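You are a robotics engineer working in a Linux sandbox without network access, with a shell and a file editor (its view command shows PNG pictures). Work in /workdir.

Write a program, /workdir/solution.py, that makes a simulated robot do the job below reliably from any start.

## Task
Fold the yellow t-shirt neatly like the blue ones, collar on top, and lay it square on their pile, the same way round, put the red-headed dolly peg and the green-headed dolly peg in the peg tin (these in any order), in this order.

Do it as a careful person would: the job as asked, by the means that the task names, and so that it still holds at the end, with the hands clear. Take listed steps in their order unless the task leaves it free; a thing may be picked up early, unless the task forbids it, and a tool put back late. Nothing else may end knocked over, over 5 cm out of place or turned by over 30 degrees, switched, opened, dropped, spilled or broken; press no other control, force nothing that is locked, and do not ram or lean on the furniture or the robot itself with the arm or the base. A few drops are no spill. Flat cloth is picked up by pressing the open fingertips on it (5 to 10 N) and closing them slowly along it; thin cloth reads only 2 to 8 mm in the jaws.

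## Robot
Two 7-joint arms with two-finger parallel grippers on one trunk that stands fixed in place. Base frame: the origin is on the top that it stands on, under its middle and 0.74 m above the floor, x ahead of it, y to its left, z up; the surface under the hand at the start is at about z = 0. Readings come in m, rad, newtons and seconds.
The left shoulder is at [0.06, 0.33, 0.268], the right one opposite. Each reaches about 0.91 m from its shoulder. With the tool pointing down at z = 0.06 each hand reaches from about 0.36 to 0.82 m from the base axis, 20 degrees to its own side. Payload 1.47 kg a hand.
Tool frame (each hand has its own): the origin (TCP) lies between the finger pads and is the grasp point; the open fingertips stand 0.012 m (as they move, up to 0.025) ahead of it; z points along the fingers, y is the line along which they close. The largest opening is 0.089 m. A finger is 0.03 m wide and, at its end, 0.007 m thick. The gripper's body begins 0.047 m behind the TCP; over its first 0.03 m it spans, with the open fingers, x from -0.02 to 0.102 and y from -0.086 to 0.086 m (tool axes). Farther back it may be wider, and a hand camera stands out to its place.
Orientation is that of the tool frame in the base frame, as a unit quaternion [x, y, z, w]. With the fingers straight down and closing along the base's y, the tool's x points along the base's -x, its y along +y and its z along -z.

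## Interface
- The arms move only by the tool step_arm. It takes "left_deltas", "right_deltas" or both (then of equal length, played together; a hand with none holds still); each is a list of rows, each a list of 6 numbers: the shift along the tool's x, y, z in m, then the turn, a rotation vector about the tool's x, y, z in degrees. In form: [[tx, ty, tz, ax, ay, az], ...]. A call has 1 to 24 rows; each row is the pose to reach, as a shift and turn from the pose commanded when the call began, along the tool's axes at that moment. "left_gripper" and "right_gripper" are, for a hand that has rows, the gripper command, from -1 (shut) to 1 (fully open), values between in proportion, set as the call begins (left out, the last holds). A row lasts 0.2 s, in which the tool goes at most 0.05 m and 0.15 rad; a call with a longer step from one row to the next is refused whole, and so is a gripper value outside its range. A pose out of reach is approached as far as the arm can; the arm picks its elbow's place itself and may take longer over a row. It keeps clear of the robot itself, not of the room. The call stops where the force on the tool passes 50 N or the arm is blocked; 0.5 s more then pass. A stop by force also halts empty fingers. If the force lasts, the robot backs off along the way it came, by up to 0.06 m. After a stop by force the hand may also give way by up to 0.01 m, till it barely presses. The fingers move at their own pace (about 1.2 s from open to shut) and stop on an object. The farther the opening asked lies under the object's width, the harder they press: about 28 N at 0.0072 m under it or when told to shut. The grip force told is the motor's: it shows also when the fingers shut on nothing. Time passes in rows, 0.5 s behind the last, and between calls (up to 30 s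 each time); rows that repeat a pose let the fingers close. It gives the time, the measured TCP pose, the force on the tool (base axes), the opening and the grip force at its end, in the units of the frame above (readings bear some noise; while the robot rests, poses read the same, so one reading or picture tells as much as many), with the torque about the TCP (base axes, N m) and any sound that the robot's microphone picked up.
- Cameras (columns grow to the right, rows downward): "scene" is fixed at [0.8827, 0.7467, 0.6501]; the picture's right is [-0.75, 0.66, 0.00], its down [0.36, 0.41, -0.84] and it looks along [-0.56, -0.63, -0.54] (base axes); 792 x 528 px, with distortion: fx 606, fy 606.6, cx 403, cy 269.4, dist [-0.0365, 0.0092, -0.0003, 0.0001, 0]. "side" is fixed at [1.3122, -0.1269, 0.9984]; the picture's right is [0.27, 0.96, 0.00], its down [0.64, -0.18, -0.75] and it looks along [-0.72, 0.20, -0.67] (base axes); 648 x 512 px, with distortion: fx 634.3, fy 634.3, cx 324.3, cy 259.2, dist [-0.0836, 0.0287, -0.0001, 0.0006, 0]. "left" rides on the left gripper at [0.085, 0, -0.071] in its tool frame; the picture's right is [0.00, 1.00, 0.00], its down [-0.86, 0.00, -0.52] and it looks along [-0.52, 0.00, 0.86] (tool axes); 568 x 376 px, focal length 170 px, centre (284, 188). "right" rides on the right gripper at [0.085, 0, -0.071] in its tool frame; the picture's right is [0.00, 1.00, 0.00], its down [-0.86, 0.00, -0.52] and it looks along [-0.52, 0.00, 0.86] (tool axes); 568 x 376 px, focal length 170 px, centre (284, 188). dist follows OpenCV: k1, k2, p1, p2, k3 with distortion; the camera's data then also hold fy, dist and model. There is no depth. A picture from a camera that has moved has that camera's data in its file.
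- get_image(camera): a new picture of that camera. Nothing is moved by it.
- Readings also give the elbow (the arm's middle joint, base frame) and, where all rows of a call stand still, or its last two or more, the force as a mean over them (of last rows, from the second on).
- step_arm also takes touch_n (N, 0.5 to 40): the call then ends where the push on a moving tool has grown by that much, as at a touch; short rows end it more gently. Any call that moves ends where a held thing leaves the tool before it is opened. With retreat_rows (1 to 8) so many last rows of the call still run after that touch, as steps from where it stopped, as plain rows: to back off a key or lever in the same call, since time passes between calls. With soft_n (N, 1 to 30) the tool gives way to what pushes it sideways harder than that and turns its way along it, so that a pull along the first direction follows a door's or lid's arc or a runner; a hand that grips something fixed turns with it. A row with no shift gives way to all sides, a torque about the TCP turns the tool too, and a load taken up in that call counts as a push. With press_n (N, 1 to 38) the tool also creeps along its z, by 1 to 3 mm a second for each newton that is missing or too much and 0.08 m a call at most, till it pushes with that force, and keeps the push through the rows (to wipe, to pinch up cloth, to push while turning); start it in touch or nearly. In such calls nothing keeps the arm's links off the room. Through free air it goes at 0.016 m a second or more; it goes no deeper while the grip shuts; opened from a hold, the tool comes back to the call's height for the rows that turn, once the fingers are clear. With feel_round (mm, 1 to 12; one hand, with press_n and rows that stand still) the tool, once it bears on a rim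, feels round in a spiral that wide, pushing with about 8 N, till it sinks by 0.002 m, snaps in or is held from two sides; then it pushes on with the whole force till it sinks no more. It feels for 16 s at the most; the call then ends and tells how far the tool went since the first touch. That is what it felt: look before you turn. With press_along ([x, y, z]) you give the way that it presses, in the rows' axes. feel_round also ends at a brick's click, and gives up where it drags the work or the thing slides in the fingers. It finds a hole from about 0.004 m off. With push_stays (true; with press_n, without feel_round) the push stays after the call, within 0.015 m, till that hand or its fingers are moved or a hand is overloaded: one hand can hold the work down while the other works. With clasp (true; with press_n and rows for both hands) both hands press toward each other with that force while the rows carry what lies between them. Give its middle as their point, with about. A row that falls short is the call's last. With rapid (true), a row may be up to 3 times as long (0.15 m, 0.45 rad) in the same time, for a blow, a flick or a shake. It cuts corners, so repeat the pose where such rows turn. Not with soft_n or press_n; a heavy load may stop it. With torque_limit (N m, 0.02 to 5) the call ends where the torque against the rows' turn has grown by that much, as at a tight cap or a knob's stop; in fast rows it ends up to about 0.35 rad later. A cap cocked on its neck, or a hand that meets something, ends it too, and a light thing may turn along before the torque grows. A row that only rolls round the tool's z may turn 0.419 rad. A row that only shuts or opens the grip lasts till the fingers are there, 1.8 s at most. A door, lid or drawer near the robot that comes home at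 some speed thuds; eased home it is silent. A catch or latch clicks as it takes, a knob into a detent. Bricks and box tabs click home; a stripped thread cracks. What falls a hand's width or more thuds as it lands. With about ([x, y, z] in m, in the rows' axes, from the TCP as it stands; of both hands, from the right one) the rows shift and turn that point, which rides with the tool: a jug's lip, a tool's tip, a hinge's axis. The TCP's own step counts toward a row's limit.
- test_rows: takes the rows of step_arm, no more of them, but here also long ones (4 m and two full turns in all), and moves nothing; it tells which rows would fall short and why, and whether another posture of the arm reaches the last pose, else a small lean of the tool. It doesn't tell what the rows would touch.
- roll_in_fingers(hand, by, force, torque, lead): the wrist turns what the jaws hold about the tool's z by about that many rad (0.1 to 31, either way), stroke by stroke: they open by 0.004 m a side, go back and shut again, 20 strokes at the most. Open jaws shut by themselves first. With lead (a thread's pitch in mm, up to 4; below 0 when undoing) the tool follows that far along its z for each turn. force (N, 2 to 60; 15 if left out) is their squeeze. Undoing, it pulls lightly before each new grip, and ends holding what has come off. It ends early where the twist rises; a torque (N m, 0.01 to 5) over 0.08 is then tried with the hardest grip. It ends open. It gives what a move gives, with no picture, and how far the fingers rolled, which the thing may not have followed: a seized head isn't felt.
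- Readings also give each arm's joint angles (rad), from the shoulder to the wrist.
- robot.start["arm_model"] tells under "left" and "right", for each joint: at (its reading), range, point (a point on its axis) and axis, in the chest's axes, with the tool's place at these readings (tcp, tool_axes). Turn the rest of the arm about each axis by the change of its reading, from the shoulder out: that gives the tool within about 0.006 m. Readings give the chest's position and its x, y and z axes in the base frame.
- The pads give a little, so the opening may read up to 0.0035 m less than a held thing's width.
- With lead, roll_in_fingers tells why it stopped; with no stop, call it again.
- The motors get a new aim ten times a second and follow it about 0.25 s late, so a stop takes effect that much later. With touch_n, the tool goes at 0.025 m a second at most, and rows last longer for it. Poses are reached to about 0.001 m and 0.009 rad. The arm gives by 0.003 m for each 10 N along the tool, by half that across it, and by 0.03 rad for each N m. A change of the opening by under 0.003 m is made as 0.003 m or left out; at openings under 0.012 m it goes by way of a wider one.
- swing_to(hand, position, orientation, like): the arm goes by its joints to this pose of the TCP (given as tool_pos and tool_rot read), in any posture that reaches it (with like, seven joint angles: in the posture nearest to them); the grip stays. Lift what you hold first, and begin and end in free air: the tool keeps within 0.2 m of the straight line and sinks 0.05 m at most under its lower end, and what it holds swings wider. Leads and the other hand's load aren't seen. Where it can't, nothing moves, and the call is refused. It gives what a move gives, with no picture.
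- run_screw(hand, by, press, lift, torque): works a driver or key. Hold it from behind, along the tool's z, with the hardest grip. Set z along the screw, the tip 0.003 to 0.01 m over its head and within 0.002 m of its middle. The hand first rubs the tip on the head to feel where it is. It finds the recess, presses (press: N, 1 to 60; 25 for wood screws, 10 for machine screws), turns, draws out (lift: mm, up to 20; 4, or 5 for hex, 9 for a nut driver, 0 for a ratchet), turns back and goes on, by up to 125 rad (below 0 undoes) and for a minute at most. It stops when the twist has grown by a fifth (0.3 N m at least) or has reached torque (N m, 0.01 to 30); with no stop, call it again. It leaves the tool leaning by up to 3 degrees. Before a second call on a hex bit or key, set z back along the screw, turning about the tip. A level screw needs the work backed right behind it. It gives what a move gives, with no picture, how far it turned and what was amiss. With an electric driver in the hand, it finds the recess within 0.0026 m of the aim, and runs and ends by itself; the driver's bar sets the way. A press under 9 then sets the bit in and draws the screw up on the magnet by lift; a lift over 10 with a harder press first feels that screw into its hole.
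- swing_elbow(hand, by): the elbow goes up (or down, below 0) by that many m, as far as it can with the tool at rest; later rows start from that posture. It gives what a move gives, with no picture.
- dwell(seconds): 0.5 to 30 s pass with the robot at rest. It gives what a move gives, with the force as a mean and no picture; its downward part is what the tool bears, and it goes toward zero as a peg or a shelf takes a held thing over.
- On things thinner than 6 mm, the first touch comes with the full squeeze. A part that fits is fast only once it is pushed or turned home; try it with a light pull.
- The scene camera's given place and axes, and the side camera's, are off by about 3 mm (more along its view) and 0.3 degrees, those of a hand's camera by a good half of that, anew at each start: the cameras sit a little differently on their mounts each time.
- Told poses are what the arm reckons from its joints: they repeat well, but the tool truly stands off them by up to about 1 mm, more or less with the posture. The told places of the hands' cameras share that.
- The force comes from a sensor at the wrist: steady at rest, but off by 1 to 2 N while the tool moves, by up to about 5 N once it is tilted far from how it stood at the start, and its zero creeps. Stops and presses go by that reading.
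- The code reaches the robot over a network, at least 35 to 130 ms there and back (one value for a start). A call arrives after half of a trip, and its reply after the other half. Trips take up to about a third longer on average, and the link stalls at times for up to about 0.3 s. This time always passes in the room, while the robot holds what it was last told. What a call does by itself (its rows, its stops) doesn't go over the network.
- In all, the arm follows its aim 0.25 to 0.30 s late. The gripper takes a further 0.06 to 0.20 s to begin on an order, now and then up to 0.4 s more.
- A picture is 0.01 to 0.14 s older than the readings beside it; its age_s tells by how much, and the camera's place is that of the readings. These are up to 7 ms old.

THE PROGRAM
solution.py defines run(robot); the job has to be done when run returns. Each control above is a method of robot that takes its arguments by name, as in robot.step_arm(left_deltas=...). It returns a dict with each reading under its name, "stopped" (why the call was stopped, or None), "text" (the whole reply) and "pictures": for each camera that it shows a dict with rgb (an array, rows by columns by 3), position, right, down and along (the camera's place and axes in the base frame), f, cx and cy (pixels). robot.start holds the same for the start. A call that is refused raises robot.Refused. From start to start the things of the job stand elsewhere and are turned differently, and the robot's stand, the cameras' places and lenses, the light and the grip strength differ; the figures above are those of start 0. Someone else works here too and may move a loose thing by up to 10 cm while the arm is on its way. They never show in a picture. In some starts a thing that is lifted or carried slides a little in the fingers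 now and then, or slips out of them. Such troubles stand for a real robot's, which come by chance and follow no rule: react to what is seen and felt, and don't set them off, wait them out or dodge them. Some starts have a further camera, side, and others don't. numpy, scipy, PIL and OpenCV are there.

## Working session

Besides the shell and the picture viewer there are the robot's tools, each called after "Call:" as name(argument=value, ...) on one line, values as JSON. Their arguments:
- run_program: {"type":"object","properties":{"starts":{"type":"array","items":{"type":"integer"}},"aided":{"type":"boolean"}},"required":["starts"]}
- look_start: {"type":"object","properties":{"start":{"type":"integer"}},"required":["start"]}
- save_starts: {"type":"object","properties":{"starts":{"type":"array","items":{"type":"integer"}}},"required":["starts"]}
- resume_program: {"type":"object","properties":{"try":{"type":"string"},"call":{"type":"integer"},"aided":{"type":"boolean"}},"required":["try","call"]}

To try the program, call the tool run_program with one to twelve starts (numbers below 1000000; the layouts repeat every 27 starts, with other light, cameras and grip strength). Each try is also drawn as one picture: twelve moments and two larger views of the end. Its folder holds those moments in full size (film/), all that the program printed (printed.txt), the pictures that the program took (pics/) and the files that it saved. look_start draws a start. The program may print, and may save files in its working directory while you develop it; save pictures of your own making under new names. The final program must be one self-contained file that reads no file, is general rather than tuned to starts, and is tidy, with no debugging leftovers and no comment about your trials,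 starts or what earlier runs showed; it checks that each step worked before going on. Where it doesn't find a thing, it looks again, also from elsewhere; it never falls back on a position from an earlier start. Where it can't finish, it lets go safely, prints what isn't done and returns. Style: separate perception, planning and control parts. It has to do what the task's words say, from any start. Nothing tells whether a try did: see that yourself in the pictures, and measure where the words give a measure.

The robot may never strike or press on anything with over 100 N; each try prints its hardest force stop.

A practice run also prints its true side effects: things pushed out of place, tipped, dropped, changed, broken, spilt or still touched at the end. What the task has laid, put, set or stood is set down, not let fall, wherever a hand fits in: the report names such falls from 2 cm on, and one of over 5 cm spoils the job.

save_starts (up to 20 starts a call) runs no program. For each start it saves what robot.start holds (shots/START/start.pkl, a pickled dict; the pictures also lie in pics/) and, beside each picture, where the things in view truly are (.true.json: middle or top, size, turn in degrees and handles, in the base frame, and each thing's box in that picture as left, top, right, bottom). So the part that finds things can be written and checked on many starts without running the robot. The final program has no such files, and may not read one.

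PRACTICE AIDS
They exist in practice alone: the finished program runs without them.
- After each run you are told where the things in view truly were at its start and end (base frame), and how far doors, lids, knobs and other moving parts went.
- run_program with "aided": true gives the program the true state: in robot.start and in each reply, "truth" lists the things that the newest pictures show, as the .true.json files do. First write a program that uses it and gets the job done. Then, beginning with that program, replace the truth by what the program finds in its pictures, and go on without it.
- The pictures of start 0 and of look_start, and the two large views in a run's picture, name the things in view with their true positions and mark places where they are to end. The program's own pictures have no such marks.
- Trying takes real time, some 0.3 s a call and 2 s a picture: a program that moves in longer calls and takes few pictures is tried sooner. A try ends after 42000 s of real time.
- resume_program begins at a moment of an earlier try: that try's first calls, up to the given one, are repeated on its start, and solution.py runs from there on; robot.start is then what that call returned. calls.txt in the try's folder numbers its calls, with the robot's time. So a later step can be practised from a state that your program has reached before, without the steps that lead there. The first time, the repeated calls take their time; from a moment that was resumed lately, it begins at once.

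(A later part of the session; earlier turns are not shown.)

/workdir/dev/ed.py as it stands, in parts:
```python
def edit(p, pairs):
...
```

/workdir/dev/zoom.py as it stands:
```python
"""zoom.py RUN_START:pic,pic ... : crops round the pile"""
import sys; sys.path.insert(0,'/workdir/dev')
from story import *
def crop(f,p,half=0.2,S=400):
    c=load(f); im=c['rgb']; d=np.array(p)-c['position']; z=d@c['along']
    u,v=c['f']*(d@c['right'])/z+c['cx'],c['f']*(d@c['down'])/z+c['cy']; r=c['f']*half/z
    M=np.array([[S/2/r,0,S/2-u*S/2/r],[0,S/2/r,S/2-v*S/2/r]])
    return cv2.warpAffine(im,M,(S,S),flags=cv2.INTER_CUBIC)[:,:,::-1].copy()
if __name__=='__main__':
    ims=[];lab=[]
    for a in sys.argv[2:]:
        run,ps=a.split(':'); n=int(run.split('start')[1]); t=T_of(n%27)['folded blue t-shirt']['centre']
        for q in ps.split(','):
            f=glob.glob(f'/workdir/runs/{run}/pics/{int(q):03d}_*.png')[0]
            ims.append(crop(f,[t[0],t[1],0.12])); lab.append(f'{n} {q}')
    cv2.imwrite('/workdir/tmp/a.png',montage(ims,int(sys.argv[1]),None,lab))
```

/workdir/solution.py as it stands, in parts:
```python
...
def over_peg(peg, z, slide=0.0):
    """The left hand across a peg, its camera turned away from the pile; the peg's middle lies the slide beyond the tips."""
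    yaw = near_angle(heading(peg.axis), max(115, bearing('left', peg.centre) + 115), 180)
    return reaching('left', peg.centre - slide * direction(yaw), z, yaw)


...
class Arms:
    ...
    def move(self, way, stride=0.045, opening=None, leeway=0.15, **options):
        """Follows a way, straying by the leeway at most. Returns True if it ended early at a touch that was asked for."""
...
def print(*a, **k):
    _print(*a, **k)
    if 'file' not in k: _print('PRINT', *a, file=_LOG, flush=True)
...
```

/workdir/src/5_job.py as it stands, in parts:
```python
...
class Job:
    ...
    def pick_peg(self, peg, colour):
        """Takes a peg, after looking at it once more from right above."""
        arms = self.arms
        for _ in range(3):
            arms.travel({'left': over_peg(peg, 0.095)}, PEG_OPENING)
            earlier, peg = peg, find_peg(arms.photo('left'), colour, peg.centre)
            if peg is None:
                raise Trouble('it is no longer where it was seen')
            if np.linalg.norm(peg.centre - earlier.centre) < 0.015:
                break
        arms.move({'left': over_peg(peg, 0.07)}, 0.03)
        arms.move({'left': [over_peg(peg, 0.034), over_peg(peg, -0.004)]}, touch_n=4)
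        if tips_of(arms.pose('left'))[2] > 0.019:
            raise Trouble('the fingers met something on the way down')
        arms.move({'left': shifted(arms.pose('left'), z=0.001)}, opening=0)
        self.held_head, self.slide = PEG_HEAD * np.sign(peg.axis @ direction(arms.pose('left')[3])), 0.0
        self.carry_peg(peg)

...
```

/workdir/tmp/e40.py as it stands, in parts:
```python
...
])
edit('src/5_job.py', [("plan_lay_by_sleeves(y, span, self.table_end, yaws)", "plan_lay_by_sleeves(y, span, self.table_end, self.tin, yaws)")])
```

```bash
cd /workdir && python3 - <<'EOF'
import sys; sys.path.insert(0,'dev')
from ed import edit
edit('src/5_job.py',[("arms.move({'left': [over_peg(peg, 0.034), over_peg(peg, -0.004)]}, touch_n=4)",
"arms.move({'left': [over_peg(peg, z) for z in (0.034, 0.013, -0.004)]}, [0.045, 0.045, 0.002], touch_n=4)")])
EOF
python3 dev/build.py && diff solution.py sol_043.py; cp solution.py sol_049.py; rm -rf src_049; cp -r src src_049
```

```text
741,746c741,743
<         for across in (0, -0.003, -0.006):
<             wanted = pile.at(self.top / 2 - self.LEAD, across)
<             short = (wanted - tips_of(self.pair(wanted, pile.axis, PILE_TOP + self.DROOP)['right'])[:2]) @ pile.axis
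<             if short < 0.023:
<                 break
<         return Box(pile.at(min(-0.004, 0.019 - short), across), pile.axis, 0, 0)
---
>         wanted = pile.at(self.top / 2 - self.LEAD)
>         reached = tips_of(self.pair(wanted, pile.axis, PILE_TOP + self.DROOP)['right'])[:2]
>         return Box(pile.at(min(-0.004, (reached - wanted) @ pile.axis + 0.019)), pile.axis, 0, 0)
776,777c773,774
<     start = pile.at(reach[side] - 0.05, middle + side * 0.045)
<     end = start + min(1.5 * lag, 0.03) * pile.axis
---
>     start = pile.at(reach[side] - 0.05, middle + side * 0.055)
>     end = start + min(1.8 * lag, 0.035) * pile.axis
989c986
<         rises = {hand: opening * max(0.0, abs(orientation(self.pose(hand)).apply([0, 1, 0])[2]) - 0.25) for hand in shifts}
---
>         rises = {hand: opening / 2 * max(0.0, abs(orientation(self.pose(hand)).apply([0, 1, 0])[2]) - 0.25) for hand in shifts}
1220c1217
<         length = self.pile.length + 0.009
---
>         length = self.pile.length + 0.006
1279c1276
<         self.arms.travel({'left': above}, WIDE)
---
>         self.arms.travel({'left': above}, 0.025)
1329c1326
<         arms.move({'left': [over_peg(peg, z) for z in (0.034, 0.013, -0.004)]}, [0.045, 0.045, 0.002], touch_n=4)
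---
>         arms.move({'left': [over_peg(peg, 0.034), over_peg(peg, -0.004)]}, touch_n=4)
```

Call:
run_program(starts=[216,232,168,170,171,172,174,175,176,177,179,181])

```text
start 216: the program ran to its end; ended at 209 s after 106 calls; force stops 0; side effects: none; picture: runs/049_start216/film.png
truly, at the start (base frame, m): yellow t-shirt middle [0.316, -0.126, 0.032], its own corners (two of the hem, then the upper outer ends) [[0.299, -0.049, 0.001], [0.318, -0.119, 0.001], [0.225, -0.19, 0.001], [0.384, -0.06, 0.001]], the middle of its top edge [0.306, -0.213, 0.005], 21% lying open; red-headed dolly peg middle [0.562, 0.356, 0.016], turned 39.0 degrees; peg tin top [0.442, 0.305, 0.012], turned 90.0 degrees; green-headed dolly peg middle [0.612, 0.286, 0.016], turned 4.0 degrees; peg tin middle [0.442, 0.305, 0.031], turned 90.0 degrees; peg board middle [0.52, 0.305, 0.004], turned 90.0 degrees; folded blue t-shirt middle [0.519, 0.51, 0.039], turned 91.0 degrees; folded blue t-shirt middle [0.52, 0.518, 0.018], turned 89.0 degrees; linen board middle [0.52, 0.515, 0.004], turned 90.0 degrees
truly, at the end (base frame, m): yellow t-shirt middle [0.529, 0.507, 0.064], its own corners (two of the hem, then the upper outer ends) [[0.457, 0.468, 0.059], [0.456, 0.529, 0.059], [0.499, 0.552, 0.059], [0.508, 0.464, 0.067]], the middle of its top edge [0.421, 0.517, 0.051], 27% lying open; red-headed dolly peg middle [0.461, 0.311, 0.02], turned 91.0 degrees; peg tin top [0.445, 0.305, 0.012], turned 90.0 degrees; green-headed dolly peg middle [0.434, 0.308, 0.02], turned -90.0 degrees; peg tin middle [0.445, 0.305, 0.031], turned 90.0 degrees; peg board middle [0.52, 0.305, 0.004], turned 90.0 degrees; folded blue t-shirt middle [0.519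, 0.51, 0.039], turned 91.0 degrees; ironing basket middle [0.478, -0.379, 0.04], turned -171.0 degrees; folded blue t-shirt middle [0.52, 0.518, 0.018], turned 89.0 degrees; linen board middle [0.52, 0.515, 0.004], turned 90.0 degrees
Done: the yellow shirt lies folded on the pile, and both pegs are in the tin.

start 232: the program ran to its end; ended at 217 s after 106 calls; force stops 0; side effects: none; picture: runs/049_start232/film.png
truly, at the start (base frame, m): yellow t-shirt middle [0.233, -0.073, 0.032], its own corners (two of the hem, then the upper outer ends) [[0.211, 0.004, 0.001], [0.235, -0.065, 0.001], [0.147, -0.143, 0.001], [0.296, -0.002, 0.001]], the middle of its top edge [0.229, -0.16, 0.005], 20% lying open; red-headed dolly peg middle [0.439, 0.276, 0.016], turned 177.0 degrees; peg tin top [0.304, 0.322, 0.012], turned 99.0 degrees; green-headed dolly peg middle [0.401, 0.363, 0.016], turned -116.0 degrees; folded blue t-shirt middle [0.425, 0.556, 0.039], turned 94.0 degrees; folded blue t-shirt middle [0.423, 0.562, 0.018], turned 92.0 degrees; linen board middle [0.426, 0.561, 0.004], turned 93.0 degrees; peg tin middle [0.304, 0.322, 0.031], turned 99.0 degrees; peg board middle [0.381, 0.333, 0.004], turned 99.0 degrees
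truly, at the end (base frame, m): yellow t-shirt middle [0.431, 0.552, 0.065], its own corners (two of the hem, then the upper outer ends) [[0.361, 0.514, 0.061], [0.374, 0.551, 0.063], [0.413, 0.608, 0.061], [0.426, 0.504, 0.066]], the middle of its top edge [0.32, 0.552, 0.051], 28% lying open; red-headed dolly peg middle [0.322, 0.329, 0.02], turned 98.0 degrees; peg tin top [0.306, 0.322, 0.012], turned 98.0 degrees; green-headed dolly peg middle [0.296, 0.322, 0.02], turned -82.0 degrees; peg tin middle [0.306, 0.322, 0.031], turned 98.0 degrees; peg board middle [0.381, 0.333, 0.004], turned 99.0 degrees; ironing basket middle [0.358, -0.332, 0.04], turned 167.0 degrees; folded blue t-shirt middle [0.425, 0.555, 0.039], turned 95.0 degrees; folded blue t-shirt middle [0.423, 0.561, 0.018], turned 92.0 degrees; linen board middle [0.426, 0.561, 0.004], turned 93.0 degrees
Done: the yellow shirt lies folded on the pile, and both pegs are in the tin.

start 168: the program ran to its end; ended at 197 s after 102 calls; force stops 0; side effects: none; picture: runs/049_start168/film.png
truly, at the start (base frame, m): yellow t-shirt middle [0.284, -0.137, 0.032], its own corners (two of the hem, then the upper outer ends) [[0.294, -0.059, 0.001], [0.288, -0.131, 0.001], [0.177, -0.168, 0.001], [0.369, -0.097, 0.001]], the middle of its top edge [0.246, -0.216, 0.005], 21% lying open; red-headed dolly peg middle [0.4, 0.264, 0.016], turned 43.0 degrees; peg tin top [0.292, 0.255, 0.012], turned 90.0 degrees; green-headed dolly peg middle [0.496, 0.245, 0.016], turned 179.0 degrees; folded blue t-shirt middle [0.363, 0.462, 0.039], turned 93.0 degrees; folded blue t-shirt middle [0.363, 0.469, 0.018], turned 90.0 degrees; peg tin middle [0.292, 0.255, 0.031],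 turned 90.0 degrees; linen board middle [0.364, 0.467, 0.004], turned 91.0 degrees; peg board middle [0.37, 0.255, 0.004], turned 90.0 degrees
truly, at the end (base frame, m): yellow t-shirt middle [0.373, 0.463, 0.063], its own corners (two of the hem, then the upper outer ends) [[0.306, 0.402, 0.058], [0.318, 0.477, 0.057], [0.361, 0.485, 0.06], [0.354, 0.418, 0.055]], the middle of its top edge [0.25, 0.477, 0.051], 31% lying open; red-headed dolly peg middle [0.306, 0.255, 0.02], turned 90.0 degrees; peg tin top [0.29, 0.255, 0.012], turned 90.0 degrees; green-headed dolly peg middle [0.276, 0.253, 0.02], turned 90.0 degrees; peg tin middle [0.29, 0.255, 0.031], turned 90.0 degrees; peg board middle [0.37, 0.255, 0.004], turned 90.0 degrees; folded blue t-shirt middle [0.363, 0.462, 0.039], turned 93.0 degrees; ironing basket middle [0.383, -0.406, 0.04], turned 177.0 degrees; folded blue t-shirt middle [0.363, 0.469, 0.018], turned 90.0 degrees; linen board middle [0.364, 0.467, 0.004], turned 91.0 degrees
Done: the yellow shirt lies folded on the pile, and both pegs are in the tin.

start 170: the program ran to its end; ended at 218 s after 102 calls; force stops 0; side effects: none; picture: runs/049_start170/film.png
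truly, at the start (base frame, m): yellow t-shirt middle [0.41, -0.223, 0.032], its own corners (two of the hem, then the upper outer ends) [[0.426, -0.145, 0.001], [0.415, -0.217, 0.001], [0.302, -0.246, 0.001], [0.499, -0.189, 0.001]], the middle of its top edge [0.367, -0.299, 0.005], 21% lying open; red-headed dolly peg middle [0.543, 0.188, 0.016], turned 95.0 degrees; peg tin top [0.445, 0.189, 0.012], turned 89.0 degrees; green-headed dolly peg middle [0.644, 0.207, 0.016], turned -160.0 degrees; peg tin middle [0.445, 0.189, 0.031], turned 89.0 degrees; folded blue t-shirt middle [0.508, 0.411, 0.039], turned 91.0 degrees; folded blue t-shirt middle [0.509, 0.419, 0.018], turned 89.0 degrees; peg board middle [0.523, 0.188, 0.004], turned 89.0 degrees; linen board middle [0.509, 0.416, 0.004], turned 90.0 degrees; ironing basket middle [0.5, -0.508, 0.04], turned -178.0 degrees
truly, at the end (base frame, m): yellow t-shirt middle [0.515, 0.414, 0.064], its own corners (two of the hem, then the upper outer ends) [[0.446, 0.381, 0.061], [0.451, 0.438, 0.058], [0.506, 0.438, 0.066], [0.489, 0.396, 0.055]], the middle of its top edge [0.399, 0.417, 0.051], 30% lying open; red-headed dolly peg middle [0.467, 0.192, 0.02], turned 89.0 degrees; peg tin top [0.447, 0.189, 0.012], turned 90.0 degrees; green-headed dolly peg middle [0.434, 0.19, 0.02], turned 90.0 degrees; peg tin middle [0.447, 0.189, 0.031], turned 90.0 degrees; peg board middle [0.523, 0.188, 0.004], turned 89.0 degrees; folded blue t-shirt middle [0.508, 0.411, 0.039], turned 91.0 degrees; folded blue t-shirt middle [0.509, 0.419, 0.018], turned 89.0 degrees; linen board middle [0.509, 0.416, 0.004], turned 90.0 degrees; ironing basket middle [0.5, -0.508, 0.04], turned -178.0 degrees
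Done: the yellow shirt lies folded on the pile, and both pegs are in the tin.

start 171: the program ran to its end; ended at 222 s after 119 calls; force stops 0; side effects: none; picture: runs/049_start171/film.png
truly, at the start (base frame, m): yellow t-shirt middle [0.257, -0.143, 0.032], its own corners (two of the hem, then the upper outer ends) [[0.277, -0.066, 0.001], [0.262, -0.137, 0.001], [0.147, -0.159, 0.001], [0.347, -0.114, 0.001]], the middle of its top edge [0.209, -0.216, 0.005], 21% lying open; red-headed dolly peg middle [0.406, 0.253, 0.016], turned 102.0 degrees; peg tin top [0.292, 0.255, 0.012], turned 90.0 degrees; green-headed dolly peg middle [0.484, 0.248, 0.016], turned 57.0 degrees; folded blue t-shirt middle [0.398, 0.448, 0.039], turned 90.0 degrees; folded blue t-shirt middle [0.399, 0.457, 0.018], turned 88.0 degrees; linen board middle [0.399, 0.453, 0.004], turned 89.0 degrees; peg board middle [0.37, 0.255, 0.004], turned 90.0 degrees; peg tin middle [0.292, 0.255, 0.031], turned 90.0 degrees; ironing basket middle [0.343, -0.427, 0.04], turned -179.0 degrees
truly, at the end (base frame, m): yellow t-shirt middle [0.411, 0.448, 0.064], its own corners (two of the hem, then the upper outer ends) [[0.351, 0.423, 0.058], [0.353, 0.479, 0.06], [0.388, 0.49, 0.062], [0.397, 0.411, 0.063]], the middle of its top edge [0.295, 0.446, 0.051], 29% lying open; red-headed dolly peg middle [0.283, 0.256, 0.02], turned 89.0 degrees; peg tin top [0.294, 0.255, 0.012], turned 90.0 degrees; green-headed dolly peg middle [0.31, 0.255, 0.02], turned 89.0 degrees; peg tin middle [0.294, 0.255, 0.031], turned 90.0 degrees; peg board middle [0.37, 0.255, 0.004], turned 90.0 degrees; folded blue t-shirt middle [0.398, 0.448, 0.039], turned 90.0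 degrees; folded blue t-shirt middle [0.399, 0.457, 0.018], turned 88.0 degrees; ironing basket middle [0.343, -0.427, 0.04], turned -179.0 degrees; linen board middle [0.399, 0.453, 0.004], turned 89.0 degrees
A try with the red peg failed: stopped in row 3 (left hand): the held thing left the tool; the commanded pose is now the measured one
Done: the yellow shirt lies folded on the pile, and both pegs are in the tin.

start 172: the program ran to its end; ended at 217 s after 112 calls; force stops 0; side effects: none; picture: runs/049_start172/film.png
truly, at the start (base frame, m): yellow t-shirt middle [0.297, -0.102, 0.032], its own corners (two of the hem, then the upper outer ends) [[0.313, -0.024, 0.001], [0.302, -0.096, 0.001], [0.189, -0.125, 0.001], [0.386, -0.068, 0.001]], the middle of its top edge [0.254, -0.178, 0.005], 21% lying open; red-headed dolly peg middle [0.428, 0.249, 0.016], turned -98.0 degrees; peg tin top [0.342, 0.305, 0.012], turned 90.0 degrees; green-headed dolly peg middle [0.56, 0.274, 0.014], turned 127.0 degrees; peg tin middle [0.342, 0.305, 0.031], turned 90.0 degrees; peg board middle [0.42, 0.305, 0.004], turned 90.0 degrees; folded blue t-shirt middle [0.434, 0.512, 0.039], turned 88.0 degrees; folded blue t-shirt middle [0.435, 0.523, 0.018], turned 86.0 degrees; linen board middle [0.435, 0.517, 0.004], turned 87.0 degrees; ironing basket middle [0.409, -0.355, 0.04], turned 178.0 degrees
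truly, at the end (base frame, m): yellow t-shirt middle [0.448, 0.515, 0.064], its own corners (two of the hem, then the upper outer ends) [[0.375, 0.501, 0.059], [0.382, 0.557, 0.059], [0.44, 0.534, 0.067], [0.432, 0.461, 0.066]], the middle of its top edge [0.334, 0.521, 0.051], 28% lying open; red-headed dolly peg middle [0.359, 0.307, 0.02], turned -89.0 degrees; peg tin top [0.342, 0.305, 0.012], turned 90.0 degrees; green-headed dolly peg middle [0.332, 0.307, 0.02], turned -90.0 degrees; peg tin middle [0.342, 0.305, 0.031], turned 90.0 degrees; peg board middle [0.42, 0.305, 0.004], turned 90.0 degrees; ironing basket middle [0.409, -0.355, 0.04], turned 178.0 degrees; folded blue t-shirt middle [0.434, 0.512, 0.039], turned 88.0 degrees; folded blue t-shirt middle [0.435, 0.523, 0.018], turned 86.0 degrees; linen board middle [0.435, 0.517, 0.004], turned 87.0 degrees
A try with the green peg failed: stopped in row 3 (left hand): the held thing left the tool; the commanded pose is now the measured one
Done: the yellow shirt lies folded on the pile, and both pegs are in the tin.

start 174: the program ran to its end; ended at 193 s after 102 calls; force stops 0; side effects: none; picture: runs/049_start174/film.png
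truly, at the start (base frame, m): yellow t-shirt middle [0.425, -0.161, 0.032], its own corners (two of the hem, then the upper outer ends) [[0.39, -0.089, 0.001], [0.425, -0.153, 0.001], [0.352, -0.245, 0.001], [0.475, -0.08, 0.001]], the middle of its top edge [0.436, -0.247, 0.005], 21% lying open; red-headed dolly peg middle [0.54, 0.205, 0.016], turned 96.0 degrees; peg tin top [0.442, 0.205, 0.012], turned 90.0 degrees; green-headed dolly peg middle [0.641, 0.194, 0.016], turned -129.0 degrees; peg tin middle [0.442, 0.205, 0.031], turned 90.0 degrees; peg board middle [0.52, 0.205, 0.004], turned 90.0 degrees; folded blue t-shirt middle [0.531, 0.405, 0.039], turned 93.0 degrees; folded blue t-shirt middle [0.53, 0.412, 0.018], turned 90.0 degrees; linen board middle [0.532, 0.41, 0.004], turned 92.0 degrees
truly, at the end (base frame, m): yellow t-shirt middle [0.546, 0.404, 0.063], its own corners (two of the hem, then the upper outer ends) [[0.481, 0.377, 0.06], [0.482, 0.425, 0.062], [0.522, 0.46, 0.063], [0.512, 0.368, 0.058]], the middle of its top edge [0.426, 0.408, 0.051], 29% lying open; red-headed dolly peg middle [0.461, 0.205, 0.02], turned 90.0 degrees; peg tin top [0.444, 0.205, 0.012], turned 90.0 degrees; green-headed dolly peg middle [0.433, 0.207, 0.02], turned -90.0 degrees; peg tin middle [0.444, 0.205, 0.031], turned 90.0 degrees; peg board middle [0.52, 0.205, 0.004], turned 90.0 degrees; folded blue t-shirt middle [0.531, 0.405, 0.039], turned 93.0 degrees; folded blue t-shirt middle [0.53, 0.412, 0.018], turned 90.0 degrees; linen board middle [0.532, 0.41, 0.004], turned 92.0 degrees; ironing basket middle [0.547, -0.486, 0.04], turned 177.0 degrees
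Done: the yellow shirt lies folded on the pile, and both pegs are in the tin.

start 175: the program ran to its end; ended at 202 s after 102 calls; force stops 0; side effects: none; picture: runs/049_start175/film.png
truly, at the start (base frame, m): yellow t-shirt middle [0.334, -0.14, 0.032], its own corners (two of the hem, then the upper outer ends) [[0.32, -0.061, 0.001], [0.336, -0.133, 0.001], [0.24, -0.2, 0.001], [0.404, -0.076, 0.001]], the middle of its top edge [0.32, -0.226, 0.005], 21% lying open; red-headed dolly peg middle [0.564, 0.163, 0.016], turned -92.0 degrees; peg tin top [0.442, 0.205, 0.012], turned 90.0 degrees; green-headed dolly peg middle [0.654, 0.227, 0.015], turned 137.0 degrees; folded blue t-shirt middle [0.519, 0.41, 0.039], turned 91.0 degrees; folded blue t-shirt middle [0.52, 0.419, 0.018], turned 89.0 degrees; linen board middle [0.52, 0.415, 0.004], turned 90.0 degrees; peg tin middle [0.442, 0.205, 0.031], turned 90.0 degrees
truly, at the end (base frame, m): yellow t-shirt middle [0.532, 0.41, 0.063], its own corners (two of the hem, then the upper outer ends) [[0.467, 0.385, 0.056], [0.468, 0.452, 0.059], [0.506, 0.447, 0.062], [0.52, 0.368, 0.06]], the middle of its top edge [0.413, 0.406, 0.051], 29% lying open; red-headed dolly peg middle [0.456, 0.2, 0.02], turned -90.0 degrees; peg tin top [0.442, 0.205, 0.012], turned 90.0 degrees; green-headed dolly peg middle [0.428, 0.2, 0.02], turned 90.0 degrees; peg tin middle [0.442, 0.205, 0.031], turned 90.0 degrees; peg board middle [0.52, 0.205, 0.004], turned 90.0 degrees; folded blue t-shirt middle [0.519, 0.41, 0.039], turned 91.0 degrees; folded blue t-shirt middle [0.519, 0.419, 0.018], turned 89.0 degrees; linen board middle [0.52, 0.415, 0.004], turned 90.0 degrees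; ironing basket middle [0.531, -0.511, 0.04], turned 176.0 degrees
Done: the yellow shirt lies folded on the pile, and both pegs are in the tin.

start 176: the program ran to its end; ended at 203 s after 102 calls; force stops 0; side effects: none; picture: runs/049_start176/film.png
truly, at the start (base frame, m): yellow t-shirt middle [0.412, -0.185, 0.032], its own corners (two of the hem, then the upper outer ends) [[0.395, -0.107, 0.001], [0.414, -0.178, 0.001], [0.321, -0.249, 0.001], [0.48, -0.119, 0.001]], the middle of its top edge [0.402, -0.272, 0.005], 21% lying open; red-headed dolly peg middle [0.555, 0.172, 0.016], turned -96.0 degrees; peg tin top [0.452, 0.199, 0.012], turned 87.0 degrees; green-headed dolly peg middle [0.658, 0.129, 0.016], turned -12.0 degrees; peg tin middle [0.452, 0.199, 0.031], turned 87.0 degrees; peg board middle [0.53, 0.194, 0.004], turned 87.0 degrees; folded blue t-shirt middle [0.526, 0.404, 0.039], turned 93.0 degrees; folded blue t-shirt middle [0.525, 0.411, 0.018], turned 91.0 degrees; linen board middle [0.527, 0.409, 0.004], turned 92.0 degrees
truly, at the end (base frame, m): yellow t-shirt middle [0.537, 0.401, 0.063], its own corners (two of the hem, then the upper outer ends) [[0.475, 0.367, 0.059], [0.47, 0.441, 0.059], [0.529, 0.407, 0.065], [0.515, 0.373, 0.059]], the middle of its top edge [0.435, 0.403, 0.051], 29% lying open; red-headed dolly peg middle [0.467, 0.197, 0.02], turned -94.0 degrees; peg tin top [0.453, 0.199, 0.012], turned 87.0 degrees; green-headed dolly peg middle [0.44, 0.205, 0.02], turned -94.0 degrees; peg tin middle [0.453, 0.199, 0.031], turned 87.0 degrees; peg board middle [0.53, 0.194, 0.004], turned 87.0 degrees; folded blue t-shirt middle [0.526, 0.404, 0.039], turned 93.0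 degrees; folded blue t-shirt middle [0.525, 0.411, 0.018], turned 91.0 degrees; linen board middle [0.527, 0.409, 0.004], turned 92.0 degrees; ironing basket middle [0.541, -0.462, 0.04], turned -171.0 degrees
Done: the yellow shirt lies folded on the pile, and both pegs are in the tin.

start 177: the program ran to its end; ended at 199 s after 101 calls; force stops 0; side effects: none; picture: runs/049_start177/film.png
truly, at the start (base frame, m): yellow t-shirt middle [0.327, -0.177, 0.032], its own corners (two of the hem, then the upper outer ends) [[0.301, -0.102, 0.001], [0.328, -0.17, 0.001], [0.244, -0.252, 0.001], [0.386, -0.103, 0.001]], the middle of its top edge [0.327, -0.264, 0.005], 21% lying open; red-headed dolly peg middle [0.49, 0.255, 0.016], turned 96.0 degrees; peg tin top [0.392, 0.255, 0.012], turned 90.0 degrees; green-headed dolly peg middle [0.579, 0.292, 0.016], turned 153.0 degrees; peg tin middle [0.392, 0.255, 0.031], turned 90.0 degrees; peg board middle [0.47, 0.255, 0.004], turned 90.0 degrees; folded blue t-shirt middle [0.48, 0.461, 0.039], turned 89.0 degrees; folded blue t-shirt middle [0.481, 0.471, 0.018], turned 86.0 degrees; linen board middle [0.481, 0.466, 0.004], turned 88.0 degrees
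truly, at the end (base frame, m): yellow t-shirt middle [0.495, 0.464, 0.062], its own corners (two of the hem, then the upper outer ends) [[0.427, 0.442, 0.059], [0.431, 0.514, 0.058], [0.48, 0.461, 0.064], [0.458, 0.43, 0.058]], the middle of its top edge [0.378, 0.464, 0.051], 30% lying open; red-headed dolly peg middle [0.407, 0.254, 0.02], turned 90.0 degrees; peg tin top [0.392, 0.255, 0.012], turned 90.0 degrees; green-headed dolly peg middle [0.379, 0.251, 0.02], turned 89.0 degrees; peg tin middle [0.392, 0.255, 0.031], turned 90.0 degrees; peg board middle [0.47, 0.255, 0.004], turned 90.0 degrees; folded blue t-shirt middle [0.48, 0.461, 0.039], turned 89.0 degrees; folded blue t-shirt middle [0.481, 0.471, 0.018], turned 86.0 degrees; linen board middle [0.481, 0.466, 0.004], turned 88.0 degrees; ironing basket middle [0.449, -0.461, 0.04], turned 177.0 degrees
Done: the yellow shirt lies folded on the pile, and both pegs are in the tin.

start 179: the program ran to its end; ended at 198 s after 102 calls; force stops 0; side effects: none; picture: runs/049_start179/film.png
truly, at the start (base frame, m): yellow t-shirt middle [0.41, -0.171, 0.032], its own corners (two of the hem, then the upper outer ends) [[0.407, -0.091, 0.001], [0.414, -0.164, 0.001], [0.31, -0.219, 0.001], [0.488, -0.116, 0.001]], the middle of its top edge [0.387, -0.255, 0.005], 21% lying open; red-headed dolly peg middle [0.524, 0.125, 0.016], turned -89.0 degrees; peg tin top [0.45, 0.194, 0.012], turned 86.0 degrees; green-headed dolly peg middle [0.593, 0.211, 0.016], turned -104.0 degrees; peg tin middle [0.45, 0.194, 0.031], turned 86.0 degrees; peg board middle [0.528, 0.188, 0.004], turned 86.0 degrees; folded blue t-shirt middle [0.519, 0.41, 0.039], turned 91.0 degrees
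truly, at the end (base frame, m): yellow t-shirt middle [0.532, 0.416, 0.063], its own corners (two of the hem, then the upper outer ends) [[0.474, 0.375, 0.059], [0.478, 0.438, 0.057], [0.492, 0.459, 0.058], [0.519, 0.346, 0.064]], the middle of its top edge [0.414, 0.419, 0.051], 30% lying open; red-headed dolly peg middle [0.464, 0.193, 0.02], turned -93.0 degrees; peg tin top [0.45, 0.194, 0.012], turned 86.0 degrees; green-headed dolly peg middle [0.437, 0.196, 0.02], turned -93.0 degrees; peg tin middle [0.45, 0.194, 0.031], turned 86.0 degrees; peg board middle [0.528, 0.188, 0.004], turned 86.0 degrees; folded blue t-shirt middle [0.519, 0.41, 0.039], turned 91.0 degrees; folded blue t-shirt middle [0.519, 0.419, 0.018], turned 89.0 degrees; linen board middle [0.52, 0.415, 0.004], turned 90.0 degrees; ironing basket middle [0.509, -0.479, 0.04], turned 175.0 degrees
Done: the yellow shirt lies folded on the pile, and both pegs are in the tin.

start 181: the program ran to its end; ended at 193 s after 103 calls; force stops 0; side effects: none; picture: runs/049_start181/film.png
truly, at the start (base frame, m): yellow t-shirt middle [0.307, -0.222, 0.032], its own corners (two of the hem, then the upper outer ends) [[0.323, -0.144, 0.001], [0.312, -0.216, 0.001], [0.199, -0.245, 0.001], [0.396, -0.188, 0.001]], the middle of its top edge [0.264, -0.298, 0.005], 21% lying open; red-headed dolly peg middle [0.644, 0.2, 0.016], turned -130.0 degrees; peg tin top [0.442, 0.205, 0.012], turned 90.0 degrees; green-headed dolly peg middle [0.618, 0.111, 0.008], turned -3.0 degrees; folded blue t-shirt middle [0.524, 0.409, 0.039], turned 94.0 degrees; folded blue t-shirt middle [0.522, 0.416, 0.018], turned 91.0 degrees; linen board middle [0.525, 0.414, 0.004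], turned 93.0 degrees; peg tin middle [0.442, 0.205, 0.031], turned 90.0 degrees
truly, at the end (base frame, m): yellow t-shirt middle [0.535, 0.404, 0.064], its own corners (two of the hem, then the upper outer ends) [[0.459, 0.389, 0.059], [0.458, 0.422, 0.059], [0.522, 0.454, 0.068], [0.547, 0.326, 0.06]], the middle of its top edge [0.424, 0.393, 0.052], 26% lying open; red-headed dolly peg middle [0.457, 0.203, 0.02], turned -90.0 degrees; peg tin top [0.442, 0.205, 0.012], turned 90.0 degrees; green-headed dolly peg middle [0.429, 0.204, 0.02], turned -90.0 degrees; peg tin middle [0.442, 0.205, 0.031], turned 90.0 degrees; peg board middle [0.52, 0.205, 0.004], turned 90.0 degrees; folded blue t-shirt middle [0.524, 0.409, 0.039], turned 94.0 degrees; folded blue t-shirt middle [0.522, 0.416, 0.018], turned 91.0 degrees; linen board middle [0.525, 0.414, 0.004], turned 93.0 degrees; ironing basket middle [0.535, -0.459, 0.04], turned 176.0 degrees
Done: the yellow shirt lies folded on the pile, and both pegs are in the tin.
```

```bash
cd /workdir && cmp solution.py sol_049.py; python3 dev/final.py 049; python3 tmp/t5.py 049 | cut -d'|' -f1,4,5
```

```text
168 x -115..114 y -105..102 packet L224 W198 turn -4
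170 x -111..104 y -89..107 packet L211 W191 turn 2
171 x -104..116 y -95..97 packet L213 W190 turn -1
172 x -103..119 y -86..102 packet L215 W185 turn -2
174 x -108..120 y -95..94 packet L221 W186 turn -3
175 x -110..113 y -97..94 packet L216 W186 turn -3
176 x -106..114 y -96..95 packet L212 W186 turn -2
177 x -103..120 y -99..104 packet L216 W197 turn -0
179 x -104..119 y -93..107 packet L215 W194 turn -1
181 x -104..106 y -100..84 packet L207 W180 turn -0
216 x -100..108 y -94..92 packet L202 W182 turn 0
232 x -107..105 y -94..89 packet L207 W180 turn 0
168 | on pile top 237  ends -123 114 len 236 | blue -108 114 found c-1 L227
170 | on pile top 225  ends -117 104 len 221 | blue -109 110 found c-5 L223
171 | on pile top 232  ends -112 114 len 226 | blue -106 116 found c1 L229
172 | on pile top 231  ends -111 119 len 230 | blue -106 115 found c1 L226
174 | on pile top 233  ends -115 119 len 234 | blue -106 117 found c0 L229
175 | on pile top 232  ends -116 113 len 229 | blue -108 114 found c-1 L228
176 | on pile top 229  ends -112 113 len 225 | blue -105 115 found c0 L226
177 | on pile top 231  ends -111 120 len 231 | blue -107 118 found c0 L230
179 | on pile top 233  ends -110 119 len 229 | blue -104 117 found c2 L227
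181 | on pile top 220  ends -112 106 len 218 | blue -106 113 found c-1 L225
216 | on pile top 210  ends -106 108 len 213 | blue -104 117 found c1 L226
232 | on pile top 218  ends -114 105 len 219 | blue -102 116 found c2 L224
```

View /workdir/tmp/a.png

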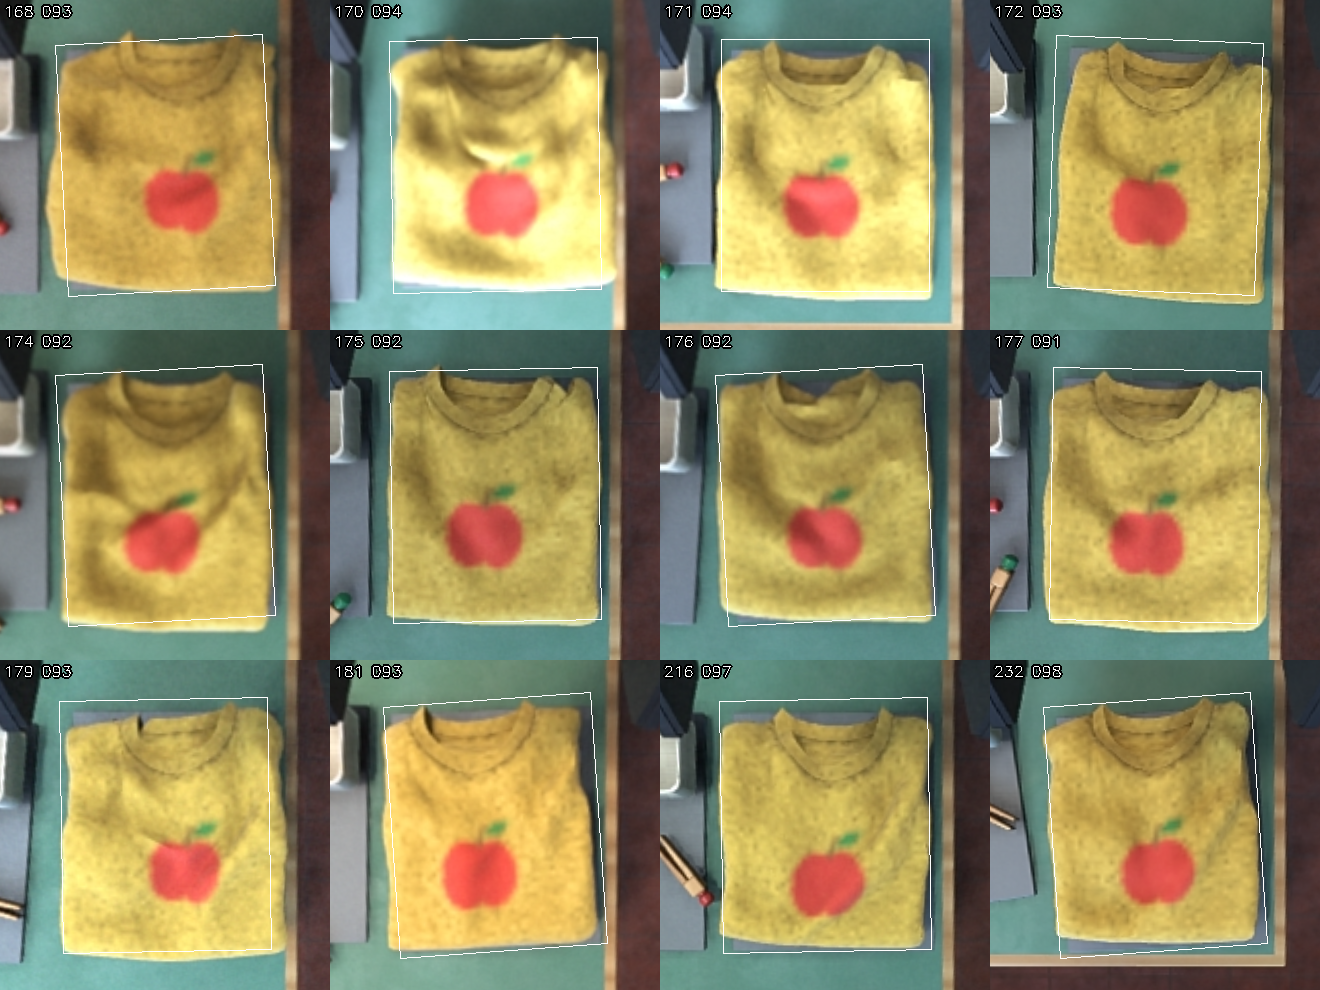

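```bash
cd /workdir && cmp solution.py sol_049.py && echo same && wc -l solution.py && ls && python3 -c "
used=[216,232,168,170,171,172,174,175,176,177,179,181]
print(sorted(set(range(27))-{u%27 for u in used}))
for s in [182,183,184,185,187,188,218,221,227,234,240,219]: print(s,s%27)
"
```

```text
same
1467 solution.py
dev
pics
runs
shots
sol_033.py
sol_035.py
sol_040.py
sol_043.py
sol_049.py
solution.py
src
src_015
src_017
src_020
src_021
src_022
src_031
src_033
src_035
src_040
src_043
src_049
start0
tmp
[1, 2, 3, 4, 5, 7, 11, 18, 20, 21, 22, 23, 24, 25, 26]
182 20
183 21
184 22
185 23
187 25
188 26
218 2
221 5
227 11
234 18
240 24
219 3
```

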